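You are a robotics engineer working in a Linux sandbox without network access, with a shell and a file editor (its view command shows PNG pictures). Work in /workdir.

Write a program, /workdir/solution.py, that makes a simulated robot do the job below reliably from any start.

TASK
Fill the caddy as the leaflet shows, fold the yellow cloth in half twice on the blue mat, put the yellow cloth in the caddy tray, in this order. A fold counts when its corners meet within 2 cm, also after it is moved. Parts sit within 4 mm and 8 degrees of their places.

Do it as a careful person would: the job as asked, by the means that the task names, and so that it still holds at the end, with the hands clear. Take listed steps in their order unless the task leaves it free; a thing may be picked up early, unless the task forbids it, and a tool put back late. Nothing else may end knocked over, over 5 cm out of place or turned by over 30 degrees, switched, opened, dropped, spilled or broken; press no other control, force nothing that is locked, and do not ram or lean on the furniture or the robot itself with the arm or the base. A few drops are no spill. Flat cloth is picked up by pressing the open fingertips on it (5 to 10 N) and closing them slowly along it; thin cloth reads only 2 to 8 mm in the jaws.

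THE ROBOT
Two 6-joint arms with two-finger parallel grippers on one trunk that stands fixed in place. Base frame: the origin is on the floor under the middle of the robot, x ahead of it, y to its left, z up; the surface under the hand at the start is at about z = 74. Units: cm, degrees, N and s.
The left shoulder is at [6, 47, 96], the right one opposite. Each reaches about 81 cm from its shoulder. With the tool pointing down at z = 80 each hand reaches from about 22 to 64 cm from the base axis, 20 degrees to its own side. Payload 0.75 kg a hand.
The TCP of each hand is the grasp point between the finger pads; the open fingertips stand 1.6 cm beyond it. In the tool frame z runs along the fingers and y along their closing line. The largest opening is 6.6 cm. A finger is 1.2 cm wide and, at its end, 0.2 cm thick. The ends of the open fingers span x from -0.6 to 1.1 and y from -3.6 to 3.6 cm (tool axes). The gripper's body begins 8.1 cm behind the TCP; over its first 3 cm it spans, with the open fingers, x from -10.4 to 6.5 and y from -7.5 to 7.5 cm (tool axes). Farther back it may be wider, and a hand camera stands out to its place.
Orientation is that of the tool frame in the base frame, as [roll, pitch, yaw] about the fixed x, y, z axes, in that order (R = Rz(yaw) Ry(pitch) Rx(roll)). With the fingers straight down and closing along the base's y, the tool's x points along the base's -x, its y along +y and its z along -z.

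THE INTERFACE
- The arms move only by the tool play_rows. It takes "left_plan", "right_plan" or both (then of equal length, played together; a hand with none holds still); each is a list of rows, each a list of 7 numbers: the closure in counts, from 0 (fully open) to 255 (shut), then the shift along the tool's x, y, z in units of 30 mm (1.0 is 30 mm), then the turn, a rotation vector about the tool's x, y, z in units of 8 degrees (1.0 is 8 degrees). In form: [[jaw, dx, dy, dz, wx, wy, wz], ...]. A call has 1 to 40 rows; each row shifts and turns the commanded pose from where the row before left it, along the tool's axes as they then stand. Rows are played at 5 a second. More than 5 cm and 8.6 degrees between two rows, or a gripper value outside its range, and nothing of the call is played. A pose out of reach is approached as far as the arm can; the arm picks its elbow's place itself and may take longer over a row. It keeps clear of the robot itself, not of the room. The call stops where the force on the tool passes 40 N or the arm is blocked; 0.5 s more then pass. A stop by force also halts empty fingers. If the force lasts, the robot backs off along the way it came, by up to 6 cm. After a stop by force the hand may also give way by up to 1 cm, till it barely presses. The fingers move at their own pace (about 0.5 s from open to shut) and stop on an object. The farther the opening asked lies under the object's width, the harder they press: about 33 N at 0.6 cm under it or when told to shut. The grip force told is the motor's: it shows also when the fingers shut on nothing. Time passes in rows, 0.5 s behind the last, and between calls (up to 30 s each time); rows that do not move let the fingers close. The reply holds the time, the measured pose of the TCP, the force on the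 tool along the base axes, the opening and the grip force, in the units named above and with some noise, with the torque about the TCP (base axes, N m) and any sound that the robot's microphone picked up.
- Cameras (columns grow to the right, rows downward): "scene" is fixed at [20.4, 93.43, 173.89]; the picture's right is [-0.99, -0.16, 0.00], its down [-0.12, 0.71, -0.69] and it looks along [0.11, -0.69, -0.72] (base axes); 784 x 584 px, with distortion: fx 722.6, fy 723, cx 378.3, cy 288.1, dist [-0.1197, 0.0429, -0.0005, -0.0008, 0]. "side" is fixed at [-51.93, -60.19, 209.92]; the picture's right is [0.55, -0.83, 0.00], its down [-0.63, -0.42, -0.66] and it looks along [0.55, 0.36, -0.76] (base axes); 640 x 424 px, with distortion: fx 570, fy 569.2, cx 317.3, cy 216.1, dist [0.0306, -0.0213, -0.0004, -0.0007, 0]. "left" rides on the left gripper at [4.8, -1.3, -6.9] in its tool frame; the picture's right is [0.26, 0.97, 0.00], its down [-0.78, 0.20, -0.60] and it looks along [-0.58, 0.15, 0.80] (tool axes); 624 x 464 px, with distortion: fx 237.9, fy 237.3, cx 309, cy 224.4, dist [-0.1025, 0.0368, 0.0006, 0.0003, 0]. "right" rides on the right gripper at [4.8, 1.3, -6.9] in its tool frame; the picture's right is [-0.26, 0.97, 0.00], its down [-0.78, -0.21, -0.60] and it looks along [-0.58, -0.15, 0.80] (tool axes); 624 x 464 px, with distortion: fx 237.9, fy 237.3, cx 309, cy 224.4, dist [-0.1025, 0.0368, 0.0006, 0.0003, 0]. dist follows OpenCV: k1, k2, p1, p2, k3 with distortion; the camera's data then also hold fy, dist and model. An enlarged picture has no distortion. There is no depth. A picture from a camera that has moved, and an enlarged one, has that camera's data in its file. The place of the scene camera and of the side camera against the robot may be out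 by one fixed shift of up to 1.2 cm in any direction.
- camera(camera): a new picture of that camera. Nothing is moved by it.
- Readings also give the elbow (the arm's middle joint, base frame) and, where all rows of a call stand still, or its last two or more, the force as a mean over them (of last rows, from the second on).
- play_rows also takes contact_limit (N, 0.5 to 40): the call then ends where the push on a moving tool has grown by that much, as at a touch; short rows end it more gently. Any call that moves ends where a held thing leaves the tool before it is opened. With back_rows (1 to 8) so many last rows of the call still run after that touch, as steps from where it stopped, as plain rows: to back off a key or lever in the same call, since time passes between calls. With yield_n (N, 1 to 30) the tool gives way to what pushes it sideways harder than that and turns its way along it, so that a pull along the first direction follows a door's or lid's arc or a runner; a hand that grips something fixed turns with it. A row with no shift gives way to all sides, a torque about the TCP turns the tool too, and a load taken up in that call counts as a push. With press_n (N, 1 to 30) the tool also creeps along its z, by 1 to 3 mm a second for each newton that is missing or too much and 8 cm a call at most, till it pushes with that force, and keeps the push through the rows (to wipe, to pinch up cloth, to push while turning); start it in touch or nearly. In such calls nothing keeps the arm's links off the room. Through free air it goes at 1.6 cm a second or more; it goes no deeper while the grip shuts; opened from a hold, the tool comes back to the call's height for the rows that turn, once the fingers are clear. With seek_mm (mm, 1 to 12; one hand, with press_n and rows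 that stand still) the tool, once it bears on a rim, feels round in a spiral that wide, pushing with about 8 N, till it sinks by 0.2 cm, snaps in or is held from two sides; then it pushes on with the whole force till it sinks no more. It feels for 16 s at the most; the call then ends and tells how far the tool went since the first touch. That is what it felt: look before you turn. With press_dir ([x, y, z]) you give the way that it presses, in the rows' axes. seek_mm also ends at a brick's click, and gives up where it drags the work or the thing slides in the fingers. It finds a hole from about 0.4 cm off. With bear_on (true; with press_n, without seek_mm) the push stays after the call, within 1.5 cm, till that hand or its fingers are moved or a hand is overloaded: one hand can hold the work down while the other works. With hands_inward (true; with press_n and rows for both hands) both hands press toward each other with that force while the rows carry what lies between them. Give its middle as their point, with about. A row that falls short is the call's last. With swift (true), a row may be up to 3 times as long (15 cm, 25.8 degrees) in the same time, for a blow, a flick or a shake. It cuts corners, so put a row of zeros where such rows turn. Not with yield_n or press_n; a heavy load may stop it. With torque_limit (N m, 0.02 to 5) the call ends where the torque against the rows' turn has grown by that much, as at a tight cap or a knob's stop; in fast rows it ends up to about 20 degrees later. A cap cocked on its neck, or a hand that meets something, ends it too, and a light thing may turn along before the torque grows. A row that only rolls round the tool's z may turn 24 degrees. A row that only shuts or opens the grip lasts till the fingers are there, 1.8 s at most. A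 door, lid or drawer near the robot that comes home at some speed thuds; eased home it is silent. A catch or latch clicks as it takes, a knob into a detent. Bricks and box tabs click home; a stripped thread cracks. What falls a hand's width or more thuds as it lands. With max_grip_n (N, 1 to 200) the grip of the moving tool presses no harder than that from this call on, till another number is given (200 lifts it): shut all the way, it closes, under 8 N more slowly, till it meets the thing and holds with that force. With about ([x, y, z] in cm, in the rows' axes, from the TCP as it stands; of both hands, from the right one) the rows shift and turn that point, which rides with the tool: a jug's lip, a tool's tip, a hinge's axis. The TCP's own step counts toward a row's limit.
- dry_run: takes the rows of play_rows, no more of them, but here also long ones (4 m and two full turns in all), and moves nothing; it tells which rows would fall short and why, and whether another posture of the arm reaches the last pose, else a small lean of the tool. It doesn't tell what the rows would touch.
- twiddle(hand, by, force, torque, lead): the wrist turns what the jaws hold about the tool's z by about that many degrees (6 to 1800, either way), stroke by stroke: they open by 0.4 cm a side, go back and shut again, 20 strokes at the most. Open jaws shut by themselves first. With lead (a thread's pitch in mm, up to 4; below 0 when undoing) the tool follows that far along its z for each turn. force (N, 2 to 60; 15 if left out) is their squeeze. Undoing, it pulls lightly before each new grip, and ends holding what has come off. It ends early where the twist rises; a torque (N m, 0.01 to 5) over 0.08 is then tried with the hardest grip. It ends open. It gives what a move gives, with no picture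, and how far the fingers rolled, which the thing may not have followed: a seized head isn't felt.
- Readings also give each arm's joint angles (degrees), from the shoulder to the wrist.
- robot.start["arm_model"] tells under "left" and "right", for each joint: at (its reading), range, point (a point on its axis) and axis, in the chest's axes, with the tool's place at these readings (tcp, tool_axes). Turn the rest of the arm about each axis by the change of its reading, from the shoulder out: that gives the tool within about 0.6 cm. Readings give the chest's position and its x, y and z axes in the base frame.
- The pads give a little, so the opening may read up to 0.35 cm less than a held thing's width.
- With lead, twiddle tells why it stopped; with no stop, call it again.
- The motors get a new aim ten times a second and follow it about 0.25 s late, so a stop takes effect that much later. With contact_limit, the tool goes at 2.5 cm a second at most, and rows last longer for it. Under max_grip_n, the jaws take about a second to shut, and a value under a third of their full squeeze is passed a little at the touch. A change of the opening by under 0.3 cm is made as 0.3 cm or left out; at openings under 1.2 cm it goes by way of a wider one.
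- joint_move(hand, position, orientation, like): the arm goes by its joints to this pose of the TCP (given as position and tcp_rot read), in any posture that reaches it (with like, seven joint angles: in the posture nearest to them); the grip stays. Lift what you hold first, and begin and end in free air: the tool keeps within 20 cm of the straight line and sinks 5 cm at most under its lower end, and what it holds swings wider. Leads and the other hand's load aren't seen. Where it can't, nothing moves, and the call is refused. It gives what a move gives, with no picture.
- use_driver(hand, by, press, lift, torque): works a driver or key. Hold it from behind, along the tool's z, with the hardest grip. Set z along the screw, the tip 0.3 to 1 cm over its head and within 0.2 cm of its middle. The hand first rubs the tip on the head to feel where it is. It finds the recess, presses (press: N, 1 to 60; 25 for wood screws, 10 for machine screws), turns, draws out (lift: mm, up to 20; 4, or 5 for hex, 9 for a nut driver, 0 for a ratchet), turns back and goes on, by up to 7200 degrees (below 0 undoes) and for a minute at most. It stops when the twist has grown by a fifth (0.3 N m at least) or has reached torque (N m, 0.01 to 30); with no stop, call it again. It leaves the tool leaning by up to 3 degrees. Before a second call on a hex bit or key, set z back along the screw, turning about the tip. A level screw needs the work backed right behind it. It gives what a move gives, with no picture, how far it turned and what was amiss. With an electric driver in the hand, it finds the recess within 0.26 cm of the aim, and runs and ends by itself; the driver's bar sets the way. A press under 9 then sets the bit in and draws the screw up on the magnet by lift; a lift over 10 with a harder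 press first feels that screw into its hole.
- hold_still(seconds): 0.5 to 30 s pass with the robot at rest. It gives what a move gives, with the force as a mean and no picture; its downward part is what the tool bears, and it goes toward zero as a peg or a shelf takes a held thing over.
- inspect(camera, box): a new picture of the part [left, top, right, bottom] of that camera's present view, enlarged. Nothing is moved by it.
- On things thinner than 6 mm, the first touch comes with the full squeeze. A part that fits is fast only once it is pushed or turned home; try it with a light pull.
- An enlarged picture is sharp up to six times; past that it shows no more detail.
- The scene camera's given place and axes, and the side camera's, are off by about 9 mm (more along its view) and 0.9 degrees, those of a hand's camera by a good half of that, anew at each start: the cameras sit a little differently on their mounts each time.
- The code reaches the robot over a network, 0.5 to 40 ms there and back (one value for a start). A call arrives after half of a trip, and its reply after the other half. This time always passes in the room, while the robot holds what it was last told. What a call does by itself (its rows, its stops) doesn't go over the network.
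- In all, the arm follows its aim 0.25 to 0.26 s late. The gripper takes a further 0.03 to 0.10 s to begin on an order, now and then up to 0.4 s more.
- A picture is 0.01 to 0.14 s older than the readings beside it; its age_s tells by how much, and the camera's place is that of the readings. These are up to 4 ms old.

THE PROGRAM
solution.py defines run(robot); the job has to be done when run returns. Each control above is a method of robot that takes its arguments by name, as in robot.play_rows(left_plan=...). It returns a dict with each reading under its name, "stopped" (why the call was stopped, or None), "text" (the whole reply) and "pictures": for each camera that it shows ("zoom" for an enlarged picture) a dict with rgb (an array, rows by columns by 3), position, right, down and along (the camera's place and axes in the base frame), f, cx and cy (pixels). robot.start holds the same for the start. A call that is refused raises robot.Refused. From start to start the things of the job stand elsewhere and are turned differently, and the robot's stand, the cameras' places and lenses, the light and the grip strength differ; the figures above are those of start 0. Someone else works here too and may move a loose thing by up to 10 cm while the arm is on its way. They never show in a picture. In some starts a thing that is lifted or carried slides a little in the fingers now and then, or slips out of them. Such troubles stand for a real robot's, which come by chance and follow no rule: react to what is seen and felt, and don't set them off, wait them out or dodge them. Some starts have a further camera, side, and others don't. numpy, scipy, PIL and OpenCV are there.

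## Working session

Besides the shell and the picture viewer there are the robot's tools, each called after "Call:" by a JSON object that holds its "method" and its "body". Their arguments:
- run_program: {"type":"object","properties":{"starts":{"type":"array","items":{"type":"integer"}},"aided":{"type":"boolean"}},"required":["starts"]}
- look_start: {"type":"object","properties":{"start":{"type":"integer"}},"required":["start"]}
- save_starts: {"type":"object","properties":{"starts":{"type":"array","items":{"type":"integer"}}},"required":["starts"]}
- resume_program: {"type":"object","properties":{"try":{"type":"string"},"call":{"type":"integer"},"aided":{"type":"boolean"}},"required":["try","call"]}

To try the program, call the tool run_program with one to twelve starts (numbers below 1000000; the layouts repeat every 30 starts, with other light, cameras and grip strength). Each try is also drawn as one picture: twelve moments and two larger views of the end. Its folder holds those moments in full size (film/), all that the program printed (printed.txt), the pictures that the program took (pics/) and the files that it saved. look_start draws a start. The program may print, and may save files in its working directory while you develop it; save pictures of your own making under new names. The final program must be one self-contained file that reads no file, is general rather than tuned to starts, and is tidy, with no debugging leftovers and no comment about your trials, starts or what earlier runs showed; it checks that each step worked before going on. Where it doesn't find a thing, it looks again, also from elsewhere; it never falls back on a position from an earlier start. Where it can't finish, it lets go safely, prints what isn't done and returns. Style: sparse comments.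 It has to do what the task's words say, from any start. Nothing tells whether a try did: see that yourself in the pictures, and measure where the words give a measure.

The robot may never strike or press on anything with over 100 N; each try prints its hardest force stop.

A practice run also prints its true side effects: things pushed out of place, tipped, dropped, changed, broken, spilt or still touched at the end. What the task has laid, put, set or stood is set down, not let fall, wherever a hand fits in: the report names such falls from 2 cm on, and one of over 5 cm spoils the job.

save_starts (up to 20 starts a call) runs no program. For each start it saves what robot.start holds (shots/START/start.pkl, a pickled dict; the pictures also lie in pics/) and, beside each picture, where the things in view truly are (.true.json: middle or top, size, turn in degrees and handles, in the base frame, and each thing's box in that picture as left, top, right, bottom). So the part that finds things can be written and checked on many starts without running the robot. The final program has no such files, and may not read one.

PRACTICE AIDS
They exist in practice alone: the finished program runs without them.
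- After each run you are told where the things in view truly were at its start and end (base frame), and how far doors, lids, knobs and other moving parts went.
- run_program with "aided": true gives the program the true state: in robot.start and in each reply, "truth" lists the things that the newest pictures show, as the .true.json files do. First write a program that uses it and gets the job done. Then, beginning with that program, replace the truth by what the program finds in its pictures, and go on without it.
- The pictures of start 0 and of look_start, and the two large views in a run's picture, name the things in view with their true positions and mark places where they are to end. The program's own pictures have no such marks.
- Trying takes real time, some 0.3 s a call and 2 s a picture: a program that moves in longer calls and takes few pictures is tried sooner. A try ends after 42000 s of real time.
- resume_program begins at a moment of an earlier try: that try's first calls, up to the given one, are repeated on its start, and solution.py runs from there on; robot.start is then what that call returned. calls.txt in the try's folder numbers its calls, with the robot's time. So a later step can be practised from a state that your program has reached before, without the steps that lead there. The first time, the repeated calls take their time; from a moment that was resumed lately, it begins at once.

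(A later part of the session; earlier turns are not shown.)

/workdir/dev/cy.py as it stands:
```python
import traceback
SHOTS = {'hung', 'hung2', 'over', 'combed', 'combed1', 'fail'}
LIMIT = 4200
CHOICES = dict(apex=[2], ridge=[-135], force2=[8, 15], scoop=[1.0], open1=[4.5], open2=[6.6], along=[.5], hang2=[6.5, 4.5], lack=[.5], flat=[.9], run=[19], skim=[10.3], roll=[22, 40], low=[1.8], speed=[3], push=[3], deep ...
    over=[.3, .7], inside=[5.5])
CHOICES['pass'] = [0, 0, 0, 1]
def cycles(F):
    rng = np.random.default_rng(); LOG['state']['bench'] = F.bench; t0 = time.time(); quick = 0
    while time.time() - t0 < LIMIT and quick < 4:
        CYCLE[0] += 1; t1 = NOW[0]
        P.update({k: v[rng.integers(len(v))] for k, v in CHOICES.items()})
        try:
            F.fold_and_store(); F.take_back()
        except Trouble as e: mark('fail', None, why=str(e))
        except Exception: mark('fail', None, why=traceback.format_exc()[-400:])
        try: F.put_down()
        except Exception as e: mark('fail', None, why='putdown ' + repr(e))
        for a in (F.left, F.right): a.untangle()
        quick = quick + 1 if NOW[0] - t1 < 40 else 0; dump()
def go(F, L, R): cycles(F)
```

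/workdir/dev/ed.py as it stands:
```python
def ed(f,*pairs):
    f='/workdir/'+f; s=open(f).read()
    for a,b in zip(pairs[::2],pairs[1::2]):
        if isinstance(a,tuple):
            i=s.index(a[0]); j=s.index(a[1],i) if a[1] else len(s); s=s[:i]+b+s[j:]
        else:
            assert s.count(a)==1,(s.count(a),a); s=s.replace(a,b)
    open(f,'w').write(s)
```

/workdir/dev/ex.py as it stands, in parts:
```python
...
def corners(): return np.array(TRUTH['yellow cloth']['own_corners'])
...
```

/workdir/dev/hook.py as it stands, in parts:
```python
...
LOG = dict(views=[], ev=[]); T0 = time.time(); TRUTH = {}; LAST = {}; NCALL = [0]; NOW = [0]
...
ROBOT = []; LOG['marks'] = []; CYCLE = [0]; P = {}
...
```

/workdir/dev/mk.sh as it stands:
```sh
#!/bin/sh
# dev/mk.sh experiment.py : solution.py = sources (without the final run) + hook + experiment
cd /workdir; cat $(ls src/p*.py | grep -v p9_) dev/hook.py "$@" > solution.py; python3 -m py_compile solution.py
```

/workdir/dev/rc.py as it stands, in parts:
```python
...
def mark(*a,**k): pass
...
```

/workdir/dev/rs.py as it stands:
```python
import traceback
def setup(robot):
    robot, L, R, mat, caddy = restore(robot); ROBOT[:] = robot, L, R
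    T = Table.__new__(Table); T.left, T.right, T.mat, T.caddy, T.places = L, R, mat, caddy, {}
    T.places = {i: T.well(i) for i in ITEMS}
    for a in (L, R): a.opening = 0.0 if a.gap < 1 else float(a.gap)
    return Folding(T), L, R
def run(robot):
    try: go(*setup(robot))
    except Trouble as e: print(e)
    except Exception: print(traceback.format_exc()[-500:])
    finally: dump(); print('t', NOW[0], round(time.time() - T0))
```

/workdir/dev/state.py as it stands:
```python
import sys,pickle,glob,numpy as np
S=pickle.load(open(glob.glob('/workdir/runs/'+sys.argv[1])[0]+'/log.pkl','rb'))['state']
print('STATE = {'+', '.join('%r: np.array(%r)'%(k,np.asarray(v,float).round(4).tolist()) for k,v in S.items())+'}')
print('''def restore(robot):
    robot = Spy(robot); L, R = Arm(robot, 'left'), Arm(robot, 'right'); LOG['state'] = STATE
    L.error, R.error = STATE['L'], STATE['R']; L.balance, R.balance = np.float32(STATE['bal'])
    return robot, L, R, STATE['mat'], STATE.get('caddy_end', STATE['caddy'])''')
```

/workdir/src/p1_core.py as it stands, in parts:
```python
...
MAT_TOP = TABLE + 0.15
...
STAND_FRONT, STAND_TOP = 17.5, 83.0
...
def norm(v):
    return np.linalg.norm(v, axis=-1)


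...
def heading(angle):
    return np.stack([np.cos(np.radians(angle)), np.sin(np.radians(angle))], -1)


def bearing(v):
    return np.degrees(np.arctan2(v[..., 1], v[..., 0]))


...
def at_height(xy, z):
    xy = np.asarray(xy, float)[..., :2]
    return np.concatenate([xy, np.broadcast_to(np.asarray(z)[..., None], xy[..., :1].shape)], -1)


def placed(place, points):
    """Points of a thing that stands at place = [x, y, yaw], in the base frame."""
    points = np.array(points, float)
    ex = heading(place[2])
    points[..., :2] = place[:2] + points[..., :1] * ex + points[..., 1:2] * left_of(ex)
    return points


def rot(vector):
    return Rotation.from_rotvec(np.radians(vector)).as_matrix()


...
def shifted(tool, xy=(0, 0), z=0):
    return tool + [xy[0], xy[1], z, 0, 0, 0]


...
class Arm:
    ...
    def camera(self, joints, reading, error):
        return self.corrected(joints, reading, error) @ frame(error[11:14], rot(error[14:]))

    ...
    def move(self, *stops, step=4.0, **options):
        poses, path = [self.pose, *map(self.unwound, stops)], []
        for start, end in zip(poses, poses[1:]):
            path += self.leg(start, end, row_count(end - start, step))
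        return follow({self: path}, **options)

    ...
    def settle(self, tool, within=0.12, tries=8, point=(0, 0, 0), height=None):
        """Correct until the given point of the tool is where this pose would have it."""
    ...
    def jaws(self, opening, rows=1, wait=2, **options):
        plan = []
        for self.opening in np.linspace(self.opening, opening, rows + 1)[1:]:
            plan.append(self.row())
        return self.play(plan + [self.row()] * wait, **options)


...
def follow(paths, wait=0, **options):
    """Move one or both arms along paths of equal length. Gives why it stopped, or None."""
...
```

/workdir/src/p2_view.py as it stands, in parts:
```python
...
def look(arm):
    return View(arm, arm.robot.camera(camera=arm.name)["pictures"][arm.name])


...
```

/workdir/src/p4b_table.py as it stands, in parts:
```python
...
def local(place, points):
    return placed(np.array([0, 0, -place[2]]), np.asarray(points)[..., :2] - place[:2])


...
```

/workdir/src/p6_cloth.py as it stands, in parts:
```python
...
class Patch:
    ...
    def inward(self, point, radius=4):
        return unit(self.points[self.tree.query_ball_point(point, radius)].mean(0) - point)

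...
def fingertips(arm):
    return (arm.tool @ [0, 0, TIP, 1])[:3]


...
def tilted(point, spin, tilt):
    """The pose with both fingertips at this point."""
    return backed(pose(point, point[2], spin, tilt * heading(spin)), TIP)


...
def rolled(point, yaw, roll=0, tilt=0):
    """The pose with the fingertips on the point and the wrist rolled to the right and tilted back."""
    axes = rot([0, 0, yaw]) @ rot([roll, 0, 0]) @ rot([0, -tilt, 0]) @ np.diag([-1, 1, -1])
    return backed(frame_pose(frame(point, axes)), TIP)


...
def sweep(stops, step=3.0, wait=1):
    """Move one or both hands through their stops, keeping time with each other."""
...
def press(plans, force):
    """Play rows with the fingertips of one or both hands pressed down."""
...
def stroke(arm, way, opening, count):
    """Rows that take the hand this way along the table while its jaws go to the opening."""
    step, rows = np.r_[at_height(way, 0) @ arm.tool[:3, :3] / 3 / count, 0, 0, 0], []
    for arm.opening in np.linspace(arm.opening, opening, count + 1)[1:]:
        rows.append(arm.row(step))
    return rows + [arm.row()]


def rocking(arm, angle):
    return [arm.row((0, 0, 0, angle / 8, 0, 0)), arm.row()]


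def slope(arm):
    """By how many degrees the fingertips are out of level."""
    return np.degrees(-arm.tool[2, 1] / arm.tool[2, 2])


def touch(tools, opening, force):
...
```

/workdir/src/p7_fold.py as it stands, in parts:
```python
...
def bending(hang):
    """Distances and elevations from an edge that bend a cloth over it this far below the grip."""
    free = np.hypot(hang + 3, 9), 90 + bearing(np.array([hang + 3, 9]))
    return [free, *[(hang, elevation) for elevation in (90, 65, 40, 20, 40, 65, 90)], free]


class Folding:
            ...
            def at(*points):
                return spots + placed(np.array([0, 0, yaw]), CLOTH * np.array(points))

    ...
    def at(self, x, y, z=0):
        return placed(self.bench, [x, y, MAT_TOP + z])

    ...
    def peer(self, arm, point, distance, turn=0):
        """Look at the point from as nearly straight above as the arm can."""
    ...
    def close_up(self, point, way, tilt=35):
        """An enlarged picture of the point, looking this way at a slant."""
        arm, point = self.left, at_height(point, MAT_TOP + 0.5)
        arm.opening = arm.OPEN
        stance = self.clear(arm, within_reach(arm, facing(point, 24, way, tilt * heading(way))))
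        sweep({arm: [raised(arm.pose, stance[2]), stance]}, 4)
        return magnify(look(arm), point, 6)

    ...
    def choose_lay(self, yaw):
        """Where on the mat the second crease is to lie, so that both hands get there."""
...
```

View /workdir/view/a.png

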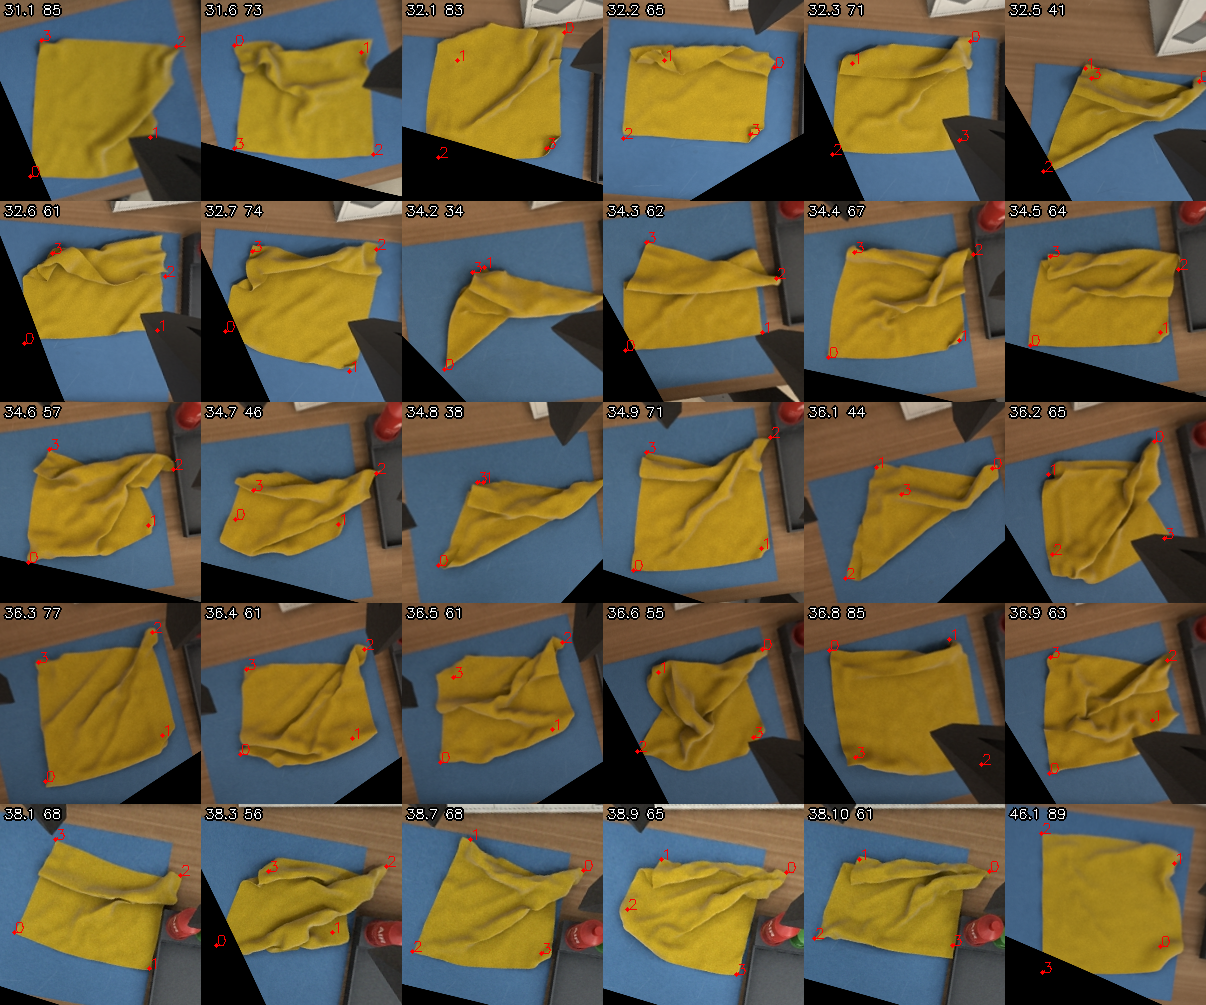

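```bash
cd /workdir && python3 dev/state.py 068_start55 > dev/st55.py && cat >> dev/ex.py <<'E'
def strip_order():
    c = corners(); o = c[:, 1].argsort()
    return sorted(o[:2], key=lambda k: -c[k, 2]) + sorted(o[2:], key=lambda k: c[k, 2])
def strip_frame():
    c = corners()[strip_order(), :2]; r, l = c[:2].mean(0), c[2:].mean(0)
    return np.r_[(r + l) / 2, bearing(l - r) - 90]
E
cat > /tmp/x.py <<'E'
def go(F, L, R):
    P.update({k: v[0] for k, v in CHOICES.items()})
    F.peer(L, F.at(8, 15), 30); o = strip_order(); fr = strip_frame(); ac = heading(fr[2] + 90)
    for y, x, force, steps, rows in ((0, 7.4, 8, (6.1, 5.6, 4.8, 3.5, 0), 3), (8.85, 7.4, 22, (5.6, 3.5, 0), 2), (-8.85, 7.4, 3, (5.6, 3.5, 0), 2)):
        look(L); c0 = corners()[o]; end = c0[2:].mean(0) if y > 0 else c0[:2].mean(0)
        p = placed(fr, [x, 0]) if y == 0 else end[:2] + x * heading(fr[2]) - np.sign(y) * (14.75 - abs(y)) * ac
        tool = rolled(at_height(p, MAT_TOP + .2), fr[2]); L.opening = 6.6
        sweep({L: [shifted(L.pose, z=5), shifted(tool, z=7)]}); touch({L: tool}, 6.6, force); press({L: rocking(L, slope(L))}, force)
        print('F', force, 'at', local(fr, fingertips(L)))
        for op in steps:
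            press({L: stroke(L, (0, 0), op, rows)}, force); mark('step', L)
            print('  %.2f' % L.gap, ((corners()[o] - c0)[:, :2] @ ac).round(1), local(fr, fingertips(L))[1].round(1))
        press({L: stroke(L, (0, 0), 6.6, 6)}, force); mark('open', L); print('  open', ((corners()[o] - c0)[:, :2] @ ac).round(1))
E
dev/mk.sh dev/st55.py dev/rs.py dev/cy.py dev/ex.py /tmp/x.py
```

```text
(no output)
```

Call:
{"method": "resume_program", "body": {"try": "068_start55", "call": 357, "aided": true}}

```text
start 55: the program ran to its end; ended at 605 s after 48 calls; force stops 0; side effects: screen cloth is still touched; picture: runs/069_start55/film.png
truly, at the start (base frame, cm): air duster middle [30.6, -3.7, 79.9], turned -101.0 degrees; putty pot middle [28.4, -20.5, 76.8], turned 137.0 degrees; screen spray middle [32.1, -10.4, 79.3], turned 51.0 degrees; swab tube middle [29.6, 2.0, 78.0], turned 95.0 degrees; keyboard brush middle [26.2, -9.1, 77.8], turned -59.0 degrees; yellow cloth middle [55.0, 25.1, 76.1], its own corners [[43.8, 27.1, 75.4], [48.0, 23.1, 74.3], [58.9, 15.5, 74.3], [61.8, 37.7, 74.4]], 30% lying open; blue mat top [50.3, 23.5, 74.2], turned -98.0 degrees; caddy tray top [47.4, -11.4, 74.4], turned -98.0 degrees; caddy middle [50.3, -11.8, 75.5], turned -98.0 degrees
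truly, at the end (base frame, cm): air duster middle [61.0, -6.7, 80.3], turned -157.0 degrees; putty pot middle [60.1, -11.9, 77.2], turned 99.0 degrees; screen spray middle [59.3, -16.6, 79.7], turned 106.0 degrees; swab tube middle [58.4, -20.9, 78.4], turned 101.0 degrees; keyboard brush middle [57.7, -24.6, 78.2], turned -49.0 degrees; yellow cloth middle [43.4, 21.0, 74.6], its own corners [[39.8, 35.8, 74.8], [33.9, 10.1, 74.4], [33.6, 9.0, 74.4], [39.0, 35.0, 74.9]], 47% lying open; blue mat top [50.3, 23.5, 74.2], turned -98.0 degrees; caddy tray top [46.3, -12.6, 74.4], turned -101.0 degrees; caddy middle [49.3, -13.2, 75.5], turned -101.0 degrees; fan carton middle [49.6, 57.4, 75.2], turned -91.0 degrees
truly, parts that move: white spares box right front ear turns from 90 (shut) to 0 (open) degrees: -0 at the start, -0 to -0 on the way, -0 at the end; white spares box right side turns from 90 (shut) to 0 (open) degrees: 0 at the start, 0 to 0 on the way, 0 at the end; white spares box right back ear turns from 90 (shut) to 0 (open) degrees: 0 at the start, 0 to 0 on the way, 0 at the end; white spares box right lid wing turns from 90 (shut) to 0 (open) degrees: 0 at the start, 0 to 0 on the way, 0 at the end; white spares box inner wall turns from 90 (shut) to 0 (open) degrees: 0 at the start, 0 to 0 on the way, 0 at the end; white spares box wall top turns from 90 (shut) to 0 (open) degrees: -0 at the start, -0 to -0 on the way, -0 at the end; white spares box front wall turns from 90 (shut) to 0 (open) degrees: -0 at the start, -0 to -0 on the way, -0 at the end; white spares box back wall turns from 90 (shut) to 0 (open) degrees: -0 at the start, -0 to -0 on the way, -0 at the end
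F 8 at [7.38 0.16]
  5.95 [ 0.3  0.2 -0.5 -0.5] 0.2
  5.60 [ 0.5  0.5 -0.7 -0.7] 0.2
  4.74 [ 0.9  0.8 -1.1 -1.1] 0.2
  3.46 [ 1.5  1.5 -1.7 -1.7] 0.2
  0.90 [ 2.1  1.9 -2.1 -2.7] -0.0
  open [ 0.6  0.9  0.8 -0. ]
F 22 at [8.99 9.26]
  5.41 [0.9 0.9 0.2 0.4] 9.4
  3.55 [ 1.9  1.9 -0.2  0.1] 9.5
  0.86 [ 2.4  2.4 -1.3  0.1] 9.5
  open [ 2.4  2.4 -0.1  0.1]
F 3 at [ 7.54 -5.91]
  5.47 [0.3 0.1 0.3 0.2] -5.9
  3.52 [1.3 1.2 0.2 0.2] -5.9
  0.99 [ 1.2  1.2 -0.2 -0.3] -5.9
  open [ 0.   0.5 -0.2 -0.2]
t 604.8 708
```

```bash
cd /workdir
cat > dev/f2x.py <<'E'
def show(tag, L, o, yaw, cam=None):
    if cam: ROBOT[0].camera(camera=cam); mark(tag + '_', None)
    else: mark(tag + '_', L)
    c = corners()[o]; t = fingertips(L)
    print(tag.ljust(7), '%.2f' % L.gap, '' if LOG['marks'][-1]['fresh'] else 'STALE', *[k + str(v.round(1).tolist()).replace(' ', '') for k, v in zip('xyz', (*local(np.r_[t[:2], yaw], c).T, c[:, 2] - min(t[2], 200) * (t[2] > 80 and c[:, 2].mean() > 75.5) - 74.3 * (not (t[2] > 80 and c[:, 2].mean() > 75.5))))],
          'max %.1f' % norm(c[:, None] - c).max())
def fold2(F, L, R, x=7.4, soft=2.5, lift=.6, grip=12, pre=(), hang=6.5, roll=40, force=8, drag=0, dy=0):
    P.update({k: v[0] for k, v in CHOICES.items()}); P['roll'] = roll
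    F.peer(L, F.at(8, 15), 30); o = strip_order(); fr = strip_frame(); yaw = fr[2]; across = heading(yaw + 90); crease = F.choose_lay(yaw)
    for px in (*pre, x):
        tool = rolled(at_height(placed(fr, [px, dy]), MAT_TOP + .2), yaw); L.opening = 6.6
        sweep({L: [shifted(L.pose, z=4), shifted(tool, z=5)]}); touch({L: tool}, 6.6, force)
        press({L: rocking(L, slope(L)) + stroke(L, (0, 0), soft, 8)}, force); show('soft', L, o, yaw)
        follow({L: [shifted(L.pose, z=z) for z in (0, lift)]}, wait=1); L.settle(shifted(tool, z=lift), .3, 2, height=.25)
        L.jaws(0, rows=3, wait=4, max_grip_n=grip); show('shut', L, o, yaw)
        if px != x: L.jaws(4)
    def stop(y, z, roll=0): return rolled(at_height(crease + (y + 2.5) * across, MAT_TOP + z), yaw, roll)
    sweep({L: [shifted(tool, z=16)]}, 2); show('draped', L, o, yaw)
    if hang: sweep({L: [rolled([STAND_FRONT, 15, STAND_TOP] + d * rot([0, e, 0]) @ [-1, 0, 0], 83) for d, e in bending(hang)]})
    sweep({L: [stop(19, 16), stop(19, 14)]}, 2); show('over', L, o, yaw)
    sweep({L: [stop(9, 10.3), stop(5, 7, roll / 5), stop(1.5, 3.3, roll * 0.7), stop(0, 1.8, roll)] + [stop(-drag, 1.5, roll)] * (drag > 0)}, 3); show('down', L, o, yaw)
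    L.jaws(1.6); L.move(shifted(L.pose, -3 * across, 3), shifted(L.pose, -3 * across, 6), step=1.5)
    F.peer(L, crease + 7 * across, 26); show('square', L, o, yaw)
    F.close_up(corners().mean(0), yaw - 45); mark('close_', None)
    return o, yaw
E
cat > /tmp/x.py <<'E'
def go(F, L, R): fold2(F, L, R)
E
dev/mk.sh dev/st55.py dev/rs.py dev/cy.py dev/ex.py dev/f2x.py /tmp/x.py
```

```text
(no output)
```

Call:
{"method": "resume_program", "body": {"try": "068_start55", "call": 357, "aided": true}}

```text
start 55: the program ran to its end; ended at 599 s after 27 calls; force stops 0; side effects: none; picture: runs/070_start55/film.png
truly, at the start (base frame, cm): air duster middle [30.6, -3.7, 79.9], turned -101.0 degrees; putty pot middle [28.4, -20.5, 76.8], turned 137.0 degrees; screen spray middle [32.1, -10.4, 79.3], turned 51.0 degrees; swab tube middle [29.6, 2.0, 78.0], turned 95.0 degrees; keyboard brush middle [26.2, -9.1, 77.8], turned -59.0 degrees; yellow cloth middle [55.0, 25.1, 76.1], its own corners [[43.8, 27.1, 75.4], [48.0, 23.1, 74.3], [58.9, 15.5, 74.3], [61.8, 37.7, 74.4]], 30% lying open; blue mat top [50.3, 23.5, 74.2], turned -98.0 degrees; caddy tray top [47.4, -11.4, 74.4], turned -98.0 degrees; caddy middle [50.3, -11.8, 75.5], turned -98.0 degrees
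truly, at the end (base frame, cm): air duster middle [61.0, -6.7, 80.3], turned -157.0 degrees; putty pot middle [60.1, -11.9, 77.2], turned 99.0 degrees; screen spray middle [59.3, -16.6, 79.7], turned 106.0 degrees; swab tube middle [58.4, -20.9, 78.4], turned 101.0 degrees; keyboard brush middle [57.7, -24.6, 78.2], turned -49.0 degrees; yellow cloth middle [42.6, 24.6, 75.8], its own corners [[39.9, 36.3, 74.3], [37.1, 28.6, 75.3], [39.0, 29.8, 74.5], [39.4, 29.3, 74.7]], 23% lying open; blue mat top [50.3, 23.5, 74.2], turned -98.0 degrees; caddy tray top [46.3, -12.6, 74.4], turned -101.0 degrees; fan carton middle [49.6, 57.4, 75.2], turned -91.0 degrees; white spares box right front ear middle [46.2, 66.7, 74.1], turned to -0.0 degrees (shut 90.0, open 0.0); caddy middle [49.3, -13.2, 75.5], turned -101.0 degrees; paste carton middle [61.5, 56.2, 75.1], turned -14.0 degrees; white spares box right side middle [55.9, 65.3, 74.1], turned to 0.0 degrees (shut 90.0, open 0.0); white spares box right back ear middle [65.3, 64.0, 74.1], turned to 0.0 degrees (shut 90.0, open 0.0); white spares box inner wall middle [43.3, 79.6, 74.1], turned to 0.0 degrees (shut 90.0, open 0.0); white spares box wall top middle [45.7, 79.2, 74.1], turned to -0.0 degrees (shut 90.0, open 0.0)
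truly, parts that move: white spares box right front ear turns from 90 (shut) to 0 (open) degrees: -0 at the start, -0 to -0 on the way, -0 at the end; white spares box right side turns from 90 (shut) to 0 (open) degrees: 0 at the start, 0 to 0 on the way, 0 at the end; white spares box inner wall turns from 90 (shut) to 0 (open) degrees: 0 at the start, 0 to 0 on the way, 0 at the end; white spares box wall top turns from 90 (shut) to 0 (open) degrees: -0 at the start, -0 to -0 on the way, -0 at the end; white spares box front wall turns from 90 (shut) to 0 (open) degrees: -0 at the start, -0 to -0 on the way, -0 at the end; white spares box right back ear turns from 90 (shut) to 0 (open) degrees: 0 at the start, 0 to 0 on the way, 0 at the end; white spares box right lid wing turns from 90 (shut) to 0 (open) degrees: 0 at the start, 0 to 0 on the way, 0 at the end
soft    2.34  x[-7.7,-7.2,-7.2,-7.5] y[-12.9,-12.7,13.0,12.6] z[0.6,0.4,0.3,0.6] max 25.9
shut    0.93  x[-7.6,-7.2,-7.1,-7.4] y[-13.2,-13.1,13.6,12.7] z[0.6,0.4,0.3,0.5] max 26.8
draped  0.93  x[-7.4,-4.2,-2.3,-6.8] y[-1.6,-7.5,8.8,3.5] z[-14.0,-14.7,-15.6,-12.3] max 16.4
over    0.22  x[-6.0,-6.7,-11.2,-5.5] y[-3.8,-6.8,3.6,-1.2] z[0.2,1.1,0.0,0.7] max 11.4
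down    0.22  x[-5.4,-7.0,-5.4,-4.9] y[13.3,11.8,19.8,12.7] z[0.2,1.0,0.0,0.4] max 8.3
square  6.59  x[-5.2,-6.9,-5.4,-4.7] y[9.5,8.0,16.1,9.1] z[0.2,1.0,0.0,0.4] max 8.3
t 598.6 80
```

```bash
cd /workdir && python3 dev/tg.py 070 '.*_' 4
```

```text
7
```

View /workdir/view/a.png

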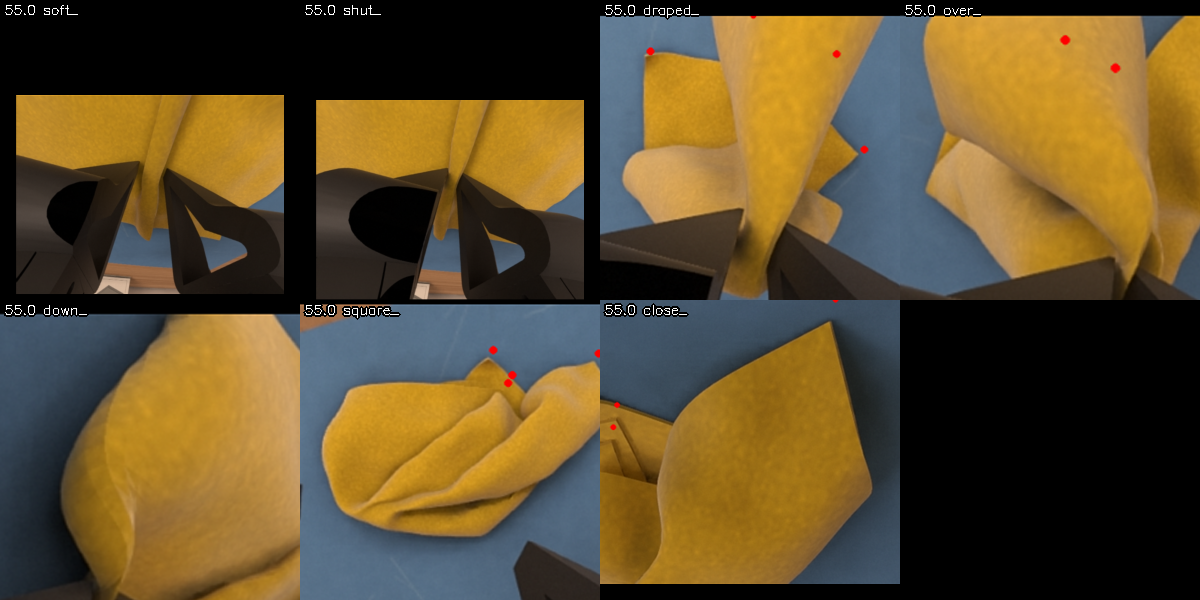

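```bash
cd /workdir && cat > dev/f2x.py <<'E'
def show(tag, L, o, yaw, cam=None):
    if cam: ROBOT[0].camera(camera=cam); mark(tag + '_', None)
    else: mark(tag + '_', L)
    c = corners()[o]; t = fingertips(L)
    print(tag.ljust(7), '%.2f z%.1f' % (L.gap, t[2] - 74.15), '' if LOG['marks'][-1]['fresh'] else 'STALE', *[k + str(v.round(1).tolist()).replace(' ', '') for k, v in zip('xyz', (*local(np.r_[t[:2], yaw], c).T, c[:, 2] - (t[2] if t[2] > 80 and L.gap < 2 else 74.3)))],
          'max %.1f' % norm(c[:, None] - c).max())
def start2(F, L):
    P.update({k: v[0] for k, v in CHOICES.items()}); P['roll'] = 40
    F.peer(L, F.at(8, 15), 30); return strip_order(), strip_frame()
def gather(L, fr, o, x, soft, force=8, dy=0, first=True, rows=8):
    tool = rolled(at_height(placed(fr, [x, dy]), MAT_TOP + .2), fr[2]); L.opening = 6.6
    if first: sweep({L: [shifted(L.pose, z=4), shifted(tool, z=5)]})
    touch({L: tool}, 6.6, force)
    if not first: show('again', L, o, fr[2])
    press({L: rocking(L, slope(L)) + stroke(L, (0, 0), soft, rows)}, force); show('soft', L, o, fr[2])
    return tool
def finish2(F, L, o, yaw, hang=6.5, roll=40, drag=0, less=0):
    across = heading(yaw + 90); crease = F.choose_lay(yaw)
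    def stop(y, z, roll=0): return rolled(at_height(crease + (y + 2.5) * across, MAT_TOP + z), yaw, roll)
    sweep({L: [shifted(L.pose, z=15)]}, 2); show('draped', L, o, yaw)
    if hang: sweep({L: [rolled([STAND_FRONT, 15, STAND_TOP] + d * rot([0, e, 0]) @ [-1, 0, 0], 83) for d, e in bending(hang)]})
    sweep({L: [stop(19, 16), stop(19, 13.5 - less)]}, 2); show('over', L, o, yaw)
    sweep({L: [stop(9, 10.3 - less), stop(5, 7 - less / 2, roll / 5), stop(1.5, 3.3, roll * 0.7), stop(0, 1.8, roll)] + [stop(-drag, 1.5, roll)] * (drag > 0)}, 3); show('down', L, o, yaw)
    L.jaws(1.6); L.move(shifted(L.pose, -3 * across, 3), shifted(L.pose, -5 * across, 6), step=1.5)
    F.peer(L, crease + 7 * across, 26); show('square', L, o, yaw)
    F.close_up(corners().mean(0), yaw - 45); mark('close_', None)
E
cat > /tmp/x.py <<'E'
def go(F, L, R):
    o, fr = start2(F, L)
    gather(L, fr, o, 7.4, 1.8)
    follow({L: [shifted(L.pose, z=z) for z in (0, .6, 1.2)]}, wait=1); L.jaws(6.6); show('free', L, o, fr[2])
    fr = strip_frame(); tool = gather(L, fr, o, 7.4, 2.2, first=False)
    follow({L: [shifted(L.pose, z=z) for z in (0, .3)]}, wait=1)
    L.jaws(0, rows=1, wait=4); show('shut', L, o, fr[2])
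    finish2(F, L, o, fr[2], hang=5, less=1.5)
E
dev/mk.sh dev/st55.py dev/rs.py dev/cy.py dev/ex.py dev/f2x.py /tmp/x.py
```

```text
(no output)
```

Call:
{"method": "resume_program", "body": {"try": "068_start55", "call": 357, "aided": true}}

```text
start 55: the program ran to its end; ended at 608 s after 36 calls; force stops 0; side effects: none; picture: runs/071_start55/film.png
truly, at the start (base frame, cm): air duster middle [30.6, -3.7, 79.9], turned -101.0 degrees; putty pot middle [28.4, -20.5, 76.8], turned 137.0 degrees; screen spray middle [32.1, -10.4, 79.3], turned 51.0 degrees; swab tube middle [29.6, 2.0, 78.0], turned 95.0 degrees; keyboard brush middle [26.2, -9.1, 77.8], turned -59.0 degrees; yellow cloth middle [55.0, 25.1, 76.1], its own corners [[43.8, 27.1, 75.4], [48.0, 23.1, 74.3], [58.9, 15.5, 74.3], [61.8, 37.7, 74.4]], 30% lying open; blue mat top [50.3, 23.5, 74.2], turned -98.0 degrees; caddy tray top [47.4, -11.4, 74.4], turned -98.0 degrees; caddy middle [50.3, -11.8, 75.5], turned -98.0 degrees
truly, at the end (base frame, cm): air duster middle [61.0, -6.7, 80.3], turned -157.0 degrees; putty pot middle [60.1, -11.9, 77.2], turned 99.0 degrees; screen spray middle [59.3, -16.6, 79.7], turned 106.0 degrees; swab tube middle [58.4, -20.9, 78.4], turned 101.0 degrees; keyboard brush middle [57.7, -24.6, 78.2], turned -49.0 degrees; yellow cloth middle [42.9, 19.0, 74.7], its own corners [[38.9, 28.3, 75.2], [41.9, 26.7, 74.3], [37.5, 27.1, 74.3], [37.6, 26.9, 75.1]], 28% lying open; blue mat top [50.3, 23.5, 74.2], turned -98.0 degrees; caddy tray top [46.3, -12.6, 74.4], turned -101.0 degrees; fan carton middle [49.6, 57.4, 75.2], turned -91.0 degrees; caddy middle [49.3, -13.2, 75.5], turned -101.0 degrees; white spares box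 right front ear middle [46.2, 66.7, 74.1], turned to -0.0 degrees (shut 90.0, open 0.0); paste carton middle [61.5, 56.2, 75.1], turned -14.0 degrees; white spares box right side middle [55.9, 65.3, 74.1], turned to 0.0 degrees (shut 90.0, open 0.0)
truly, parts that move: white spares box right front ear turns from 90 (shut) to 0 (open) degrees: -0 at the start, -0 to -0 on the way, -0 at the end; white spares box right side turns from 90 (shut) to 0 (open) degrees: 0 at the start, 0 to 0 on the way, 0 at the end; white spares box inner wall turns from 90 (shut) to 0 (open) degrees: 0 at the start, 0 to 0 on the way, 0 at the end; white spares box wall top turns from 90 (shut) to 0 (open) degrees: -0 at the start, -0 to -0 on the way, -0 at the end; white spares box front wall turns from 90 (shut) to 0 (open) degrees: -0 at the start, -0 to -0 on the way, -0 at the end; white spares box right back ear turns from 90 (shut) to 0 (open) degrees: 0 at the start, 0 to 0 on the way, 0 at the end; white spares box right lid wing turns from 90 (shut) to 0 (open) degrees: 0 at the start, 0 to 0 on the way, 0 at the end
soft    1.66 z0.3  x[-8.1,-7.4,-7.3,-7.6] y[-12.3,-12.7,13.0,12.1] z[0.4,0.4,0.3,0.7] max 25.6
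free    6.59 z1.9  x[-8.0,-7.3,-7.4,-7.7] y[-12.5,-12.9,13.3,12.3] z[0.4,0.4,0.2,0.7] max 26.1
again   6.59 z0.3  x[-7.9,-7.2,-7.3,-7.6] y[-12.6,-12.9,13.0,12.1] z[0.4,0.4,0.3,0.7] max 25.9
soft    2.18 z0.2  x[-6.7,-5.9,-6.5,-6.9] y[-11.1,-11.5,11.4,10.4] z[0.4,0.4,0.4,0.6] max 22.8
shut    0.38 z0.2  x[-6.3,-5.0,-5.8,-5.9] y[-10.1,-10.8,11.3,10.2] z[0.2,0.6,0.4,0.8] max 22.1
draped  0.38 z14.7  x[-6.4,-2.1,-4.5,-5.3] y[-0.7,-0.3,0.8,0.7] z[-11.1,-12.0,-11.8,-10.1] max 4.4
over    0.35 z11.8  x[-6.6,-1.7,-5.0,-6.2] y[-1.4,-0.8,-0.1,-0.7] z[-11.0,-11.6,-11.6,-9.5] max 5.0
down    0.38 z1.4  x[-6.6,-2.2,-5.4,-6.3] y[10.4,10.8,11.6,10.1] z[0.0,0.0,1.0,0.6] max 4.4
square  6.59 z17.1  x[-6.2,-1.8,-5.0,-6.1] y[6.4,6.7,7.8,6.2] z[0.0,0.0,0.9,0.8] max 4.4
t 608.3 116
```

```bash
cd /workdir && python3 dev/tg.py 071 '.*_' 5
```

```text
10
```

View /workdir/view/a.png

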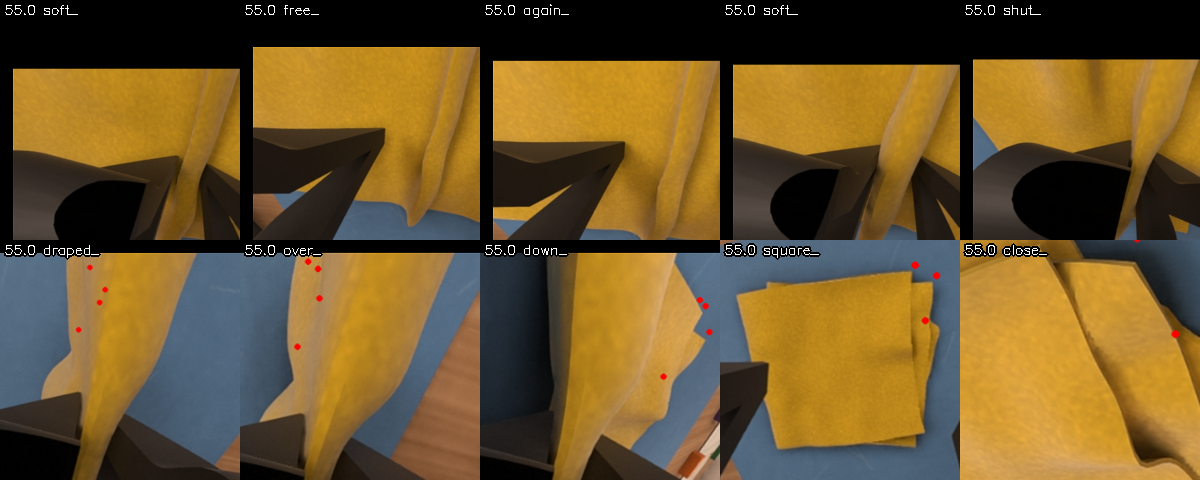

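```bash
cd /workdir && python3 - <<'E'
import sys; sys.path.insert(0,'dev')
from ed import ed
ed('dev/f2x.py',"first=True, rows=8):\n    tool = rolled(at_height(placed(fr, [x, dy]), MAT_TOP + .2), fr[2]); L.opening = 6.6","first=True, rows=8, tilt=0):\n    tool = tilted(at_height(placed(fr, [x, dy]), MAT_TOP + .2), fr[2], tilt); L.opening = 6.6")
ed('dev/f2x.py',"drag=0, less=0):","drag=0, less=0, tilt=0):")
ed('dev/f2x.py',"MAT_TOP + z), yaw, roll)","MAT_TOP + z), yaw, roll, tilt)")
ed('dev/f2x.py',"[-1, 0, 0], 83) for","[-1, 0, 0], -83 if tilt > 0 else 83, 0, tilt) for")
E
cat > /tmp/x.py <<'E'
def go(F, L, R):
    o, fr = start2(F, L); x, tilt = 4.5, 42
    gather(L, fr, o, x, 2.4, tilt=tilt)
    follow({L: [shifted(L.pose, z=z) for z in (0, .6, 1.2)]}, wait=1); L.jaws(6.6); show('free', L, o, fr[2])
    fr = strip_frame(); tool = gather(L, fr, o, x, 0, first=False, tilt=tilt)
    follow({L: [shifted(L.pose, z=z) for z in (0, 0, 0, .7)]}, wait=1); show('shut', L, o, fr[2])
    finish2(F, L, o, fr[2], hang=5, less=1.5, tilt=tilt, roll=30)
E
dev/mk.sh dev/st55.py dev/rs.py dev/cy.py dev/ex.py dev/f2x.py /tmp/x.py
```

```text
(no output)
```

Call:
{"method": "resume_program", "body": {"try": "068_start55", "call": 357, "aided": true}}

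```text
start 55: the program ran to its end; ended at 608 s after 36 calls; force stops 0; side effects: none; picture: runs/072_start55/film.png
truly, at the start (base frame, cm): air duster middle [30.6, -3.7, 79.9], turned -101.0 degrees; putty pot middle [28.4, -20.5, 76.8], turned 137.0 degrees; screen spray middle [32.1, -10.4, 79.3], turned 51.0 degrees; swab tube middle [29.6, 2.0, 78.0], turned 95.0 degrees; keyboard brush middle [26.2, -9.1, 77.8], turned -59.0 degrees; yellow cloth middle [55.0, 25.1, 76.1], its own corners [[43.8, 27.1, 75.4], [48.0, 23.1, 74.3], [58.9, 15.5, 74.3], [61.8, 37.7, 74.4]], 30% lying open; blue mat top [50.3, 23.5, 74.2], turned -98.0 degrees; caddy tray top [47.4, -11.4, 74.4], turned -98.0 degrees; caddy middle [50.3, -11.8, 75.5], turned -98.0 degrees
truly, at the end (base frame, cm): air duster middle [61.0, -6.7, 80.3], turned -157.0 degrees; putty pot middle [60.1, -11.9, 77.2], turned 99.0 degrees; screen spray middle [59.3, -16.6, 79.7], turned 106.0 degrees; swab tube middle [58.4, -20.9, 78.4], turned 101.0 degrees; keyboard brush middle [57.7, -24.6, 78.2], turned -49.0 degrees; yellow cloth middle [45.2, 20.3, 75.0], its own corners [[38.2, 27.5, 74.7], [37.6, 26.3, 74.3], [38.0, 25.9, 74.3], [38.1, 26.6, 75.2]], 26% lying open; blue mat top [50.3, 23.5, 74.2], turned -98.0 degrees; caddy tray top [46.3, -12.6, 74.4], turned -101.0 degrees; fan carton middle [49.6, 57.4, 75.2], turned -91.0 degrees; caddy middle [49.3, -13.2, 75.5], turned -101.0 degrees; white spares box right front ear middle [46.2, 66.7, 74.1], turned to -0.0 degrees (shut 90.0, open 0.0); paste carton middle [61.5, 56.2, 75.1], turned -14.0 degrees; white spares box right side middle [55.9, 65.3, 74.1], turned to 0.0 degrees (shut 90.0, open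 0.0)
truly, parts that move: white spares box right front ear turns from 90 (shut) to 0 (open) degrees: -0 at the start, -0 to -0 on the way, -0 at the end; white spares box right side turns from 90 (shut) to 0 (open) degrees: 0 at the start, 0 to 0 on the way, 0 at the end; white spares box inner wall turns from 90 (shut) to 0 (open) degrees: 0 at the start, 0 to 0 on the way, 0 at the end; white spares box wall top turns from 90 (shut) to 0 (open) degrees: -0 at the start, -0 to -0 on the way, -0 at the end; white spares box front wall turns from 90 (shut) to 0 (open) degrees: -0 at the start, -0 to -0 on the way, -0 at the end; white spares box right back ear turns from 90 (shut) to 0 (open) degrees: 0 at the start, 0 to 0 on the way, 0 at the end; white spares box right lid wing turns from 90 (shut) to 0 (open) degrees: 0 at the start, 0 to 0 on the way, 0 at the end
soft    2.30 z0.9  x[-6.3,-5.8,-5.9,-6.2] y[-12.5,-12.3,11.8,11.5] z[0.6,0.4,0.1,0.4] max 24.3
free    6.59 z1.3  x[-5.7,-5.2,-5.2,-5.5] y[-12.9,-12.7,12.3,12.0] z[0.7,0.4,0.1,0.3] max 25.2
again   6.59 z0.9  x[-5.0,-4.5,-4.6,-4.8] y[-12.5,-12.3,12.7,12.2] z[0.6,0.4,0.1,0.5] max 25.2
soft    0.99 z0.9  x[-6.8,-6.3,-5.9,-6.1] y[-8.8,-8.8,9.0,8.5] z[0.5,0.3,0.1,0.9] max 17.8
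shut    0.90 z1.0  x[-7.0,-6.5,-5.8,-5.9] y[-8.5,-8.5,9.1,8.7] z[0.5,0.3,0.1,0.8] max 17.6
draped  0.86 z15.7  x[-6.8,-6.2,-5.3,-4.8] y[0.8,0.6,2.5,3.5] z[-9.7,-10.0,-11.2,-10.2] max 3.4
over    0.38 z12.0  x[-5.9,-5.6,-5.7,-5.5] y[-1.4,-1.4,1.8,2.4] z[-10.3,-10.5,-11.4,-10.3] max 3.9
down    0.42 z1.7  x[-6.0,-6.4,-6.0,-6.0] y[9.4,9.8,11.0,10.0] z[0.0,0.0,0.5,0.8] max 1.7
square  6.59 z17.3  x[-5.6,-6.0,-5.6,-5.6] y[5.5,5.8,7.1,6.2] z[0.0,0.0,0.4,0.9] max 1.7
t 607.8 94
```

```bash
cd /workdir && python3 dev/tg.py 072 '.*_' 5
```

```text
10
```

View /workdir/view/a.png

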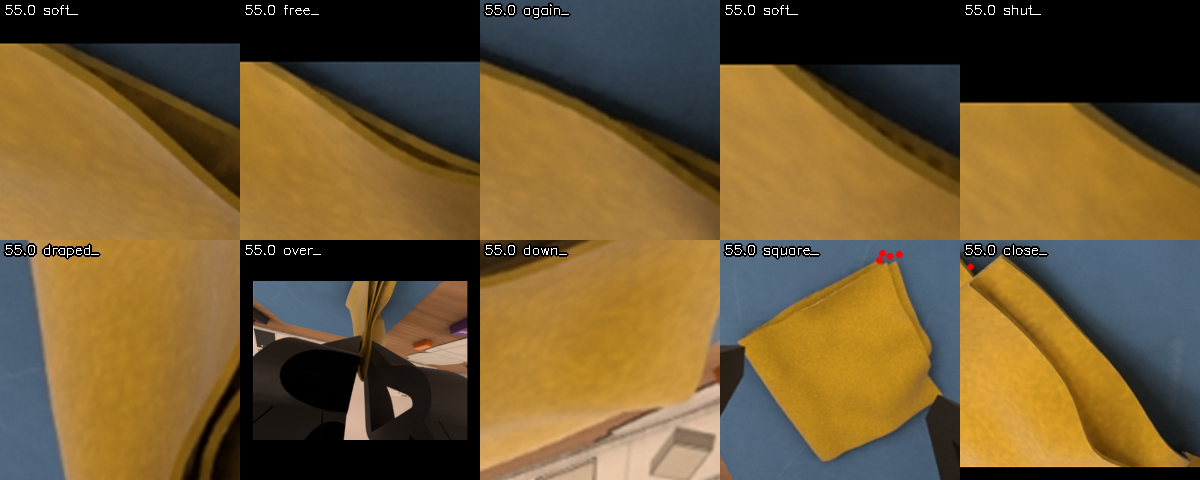

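```bash
cd /workdir
cat >> dev/f2x.py <<'E'
def trial(F, L, x=4.5, tilt=42, dy=0, grip=200, soft=2.4, force=8, relook=False, **kw):
    o, fr = start2(F, L); L.jaws(6.6, wait=0, max_grip_n=grip)
    gather(L, fr, o, x, soft, tilt=tilt, dy=dy, force=force)
    if soft:
        follow({L: [shifted(L.pose, z=z) for z in (0, .6, 1.2)]}, wait=1); L.jaws(6.6)
        if relook: look(L); fr = strip_frame()
        gather(L, fr, o, x, 0, first=False, tilt=tilt, dy=dy, force=force)
    follow({L: [shifted(L.pose, z=z) for z in (0, 0, 0, .7)]}, wait=1)
    finish2(F, L, o, fr[2], tilt=tilt, **dict(dict(hang=5, less=1.5, roll=30), **kw))
E
cat > /tmp/x.py <<'E'
def go(F, L, R): trial(F, L, x=3.5, dy=.4, grip=15, roll=42)
E
dev/mk.sh dev/st55.py dev/rs.py dev/cy.py dev/ex.py dev/f2x.py /tmp/x.py
```

```text
(no output)
```

Call:
{"method": "resume_program", "body": {"try": "068_start55", "call": 357, "aided": true}}

```text
start 55: the program ran to its end; ended at 609 s after 34 calls; force stops 0; side effects: none; picture: runs/073_start55/film.png
truly, at the start (base frame, cm): air duster middle [30.6, -3.7, 79.9], turned -101.0 degrees; putty pot middle [28.4, -20.5, 76.8], turned 137.0 degrees; screen spray middle [32.1, -10.4, 79.3], turned 51.0 degrees; swab tube middle [29.6, 2.0, 78.0], turned 95.0 degrees; keyboard brush middle [26.2, -9.1, 77.8], turned -59.0 degrees; yellow cloth middle [55.0, 25.1, 76.1], its own corners [[43.8, 27.1, 75.4], [48.0, 23.1, 74.3], [58.9, 15.5, 74.3], [61.8, 37.7, 74.4]], 30% lying open; blue mat top [50.3, 23.5, 74.2], turned -98.0 degrees; caddy tray top [47.4, -11.4, 74.4], turned -98.0 degrees; caddy middle [50.3, -11.8, 75.5], turned -98.0 degrees
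truly, at the end (base frame, cm): air duster middle [61.0, -6.7, 80.3], turned -157.0 degrees; putty pot middle [60.1, -11.9, 77.2], turned 99.0 degrees; screen spray middle [59.3, -16.6, 79.7], turned 106.0 degrees; swab tube middle [58.4, -20.9, 78.4], turned 101.0 degrees; keyboard brush middle [57.7, -24.6, 78.2], turned -49.0 degrees; yellow cloth middle [44.4, 20.9, 75.0], its own corners [[34.5, 24.4, 74.6], [40.2, 26.6, 74.3], [37.0, 23.4, 74.3], [35.7, 23.7, 74.9]], 27% lying open; blue mat top [50.3, 23.5, 74.2], turned -98.0 degrees; caddy tray top [46.3, -12.6, 74.4], turned -101.0 degrees; fan carton middle [49.6, 57.4, 75.2], turned -91.0 degrees; caddy middle [49.3, -13.2, 75.5], turned -101.0 degrees; white spares box right front ear middle [46.2, 66.7, 74.1], turned to -0.0 degrees (shut 90.0, open 0.0); paste carton middle [61.5, 56.2, 75.1], turned -14.0 degrees; white spares box right side middle [55.9, 65.3, 74.1], turned to 0.0 degrees (shut 90.0, open 0.0)
truly, parts that move: white spares box right front ear turns from 90 (shut) to 0 (open) degrees: -0 at the start, -0 to -0 on the way, -0 at the end; white spares box right side turns from 90 (shut) to 0 (open) degrees: 0 at the start, 0 to 0 on the way, 0 at the end; white spares box inner wall turns from 90 (shut) to 0 (open) degrees: 0 at the start, 0 to 0 on the way, 0 at the end; white spares box wall top turns from 90 (shut) to 0 (open) degrees: -0 at the start, -0 to -0 on the way, -0 at the end; white spares box front wall turns from 90 (shut) to 0 (open) degrees: -0 at the start, -0 to -0 on the way, -0 at the end; white spares box right back ear turns from 90 (shut) to 0 (open) degrees: 0 at the start, 0 to 0 on the way, 0 at the end; white spares box right lid wing turns from 90 (shut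) to 0 (open) degrees: 0 at the start, 0 to 0 on the way, 0 at the end
soft    2.34 z0.9  x[-5.8,-5.3,-4.9,-5.0] y[-12.5,-12.5,12.2,11.8] z[0.6,0.4,0.2,0.8] max 24.8
again   6.59 z0.9  x[-5.9,-5.3,-5.0,-5.3] y[-12.8,-12.7,12.2,11.9] z[0.6,0.4,0.2,0.8] max 25.1
soft    0.48 z0.9  x[-8.2,-7.7,-6.8,-6.9] y[-8.1,-8.3,8.1,7.3] z[0.5,0.3,0.4,0.3] max 16.4
draped  0.45 z15.7  x[-7.8,-5.9,-8.3,-8.0] y[-0.0,0.1,2.5,2.4] z[-9.7,-11.0,-7.4,-5.8] max 6.1
over    0.45 z11.9  x[-7.2,-4.4,-8.7,-7.9] y[-1.8,-2.3,0.9,2.4] z[-10.1,-11.5,-7.5,-5.9] max 8.1
down    0.45 z1.5  x[-6.5,-3.9,-9.2,-7.6] y[6.8,10.4,7.3,6.7] z[0.0,0.0,0.2,0.7] max 6.1
square  6.59 z17.3  x[-6.2,-3.5,-8.8,-7.5] y[2.9,6.6,3.5,3.0] z[0.0,0.0,0.3,0.6] max 6.1
t 609.4 114
```

```bash
cd /workdir && cat > /tmp/x.py <<'E'
def go(F, L, R): trial(F, L, x=3.5, dy=-.4, roll=36, hang=4, drag=3)
E
dev/mk.sh dev/st55.py dev/rs.py dev/cy.py dev/ex.py dev/f2x.py /tmp/x.py
```

```text
(no output)
```

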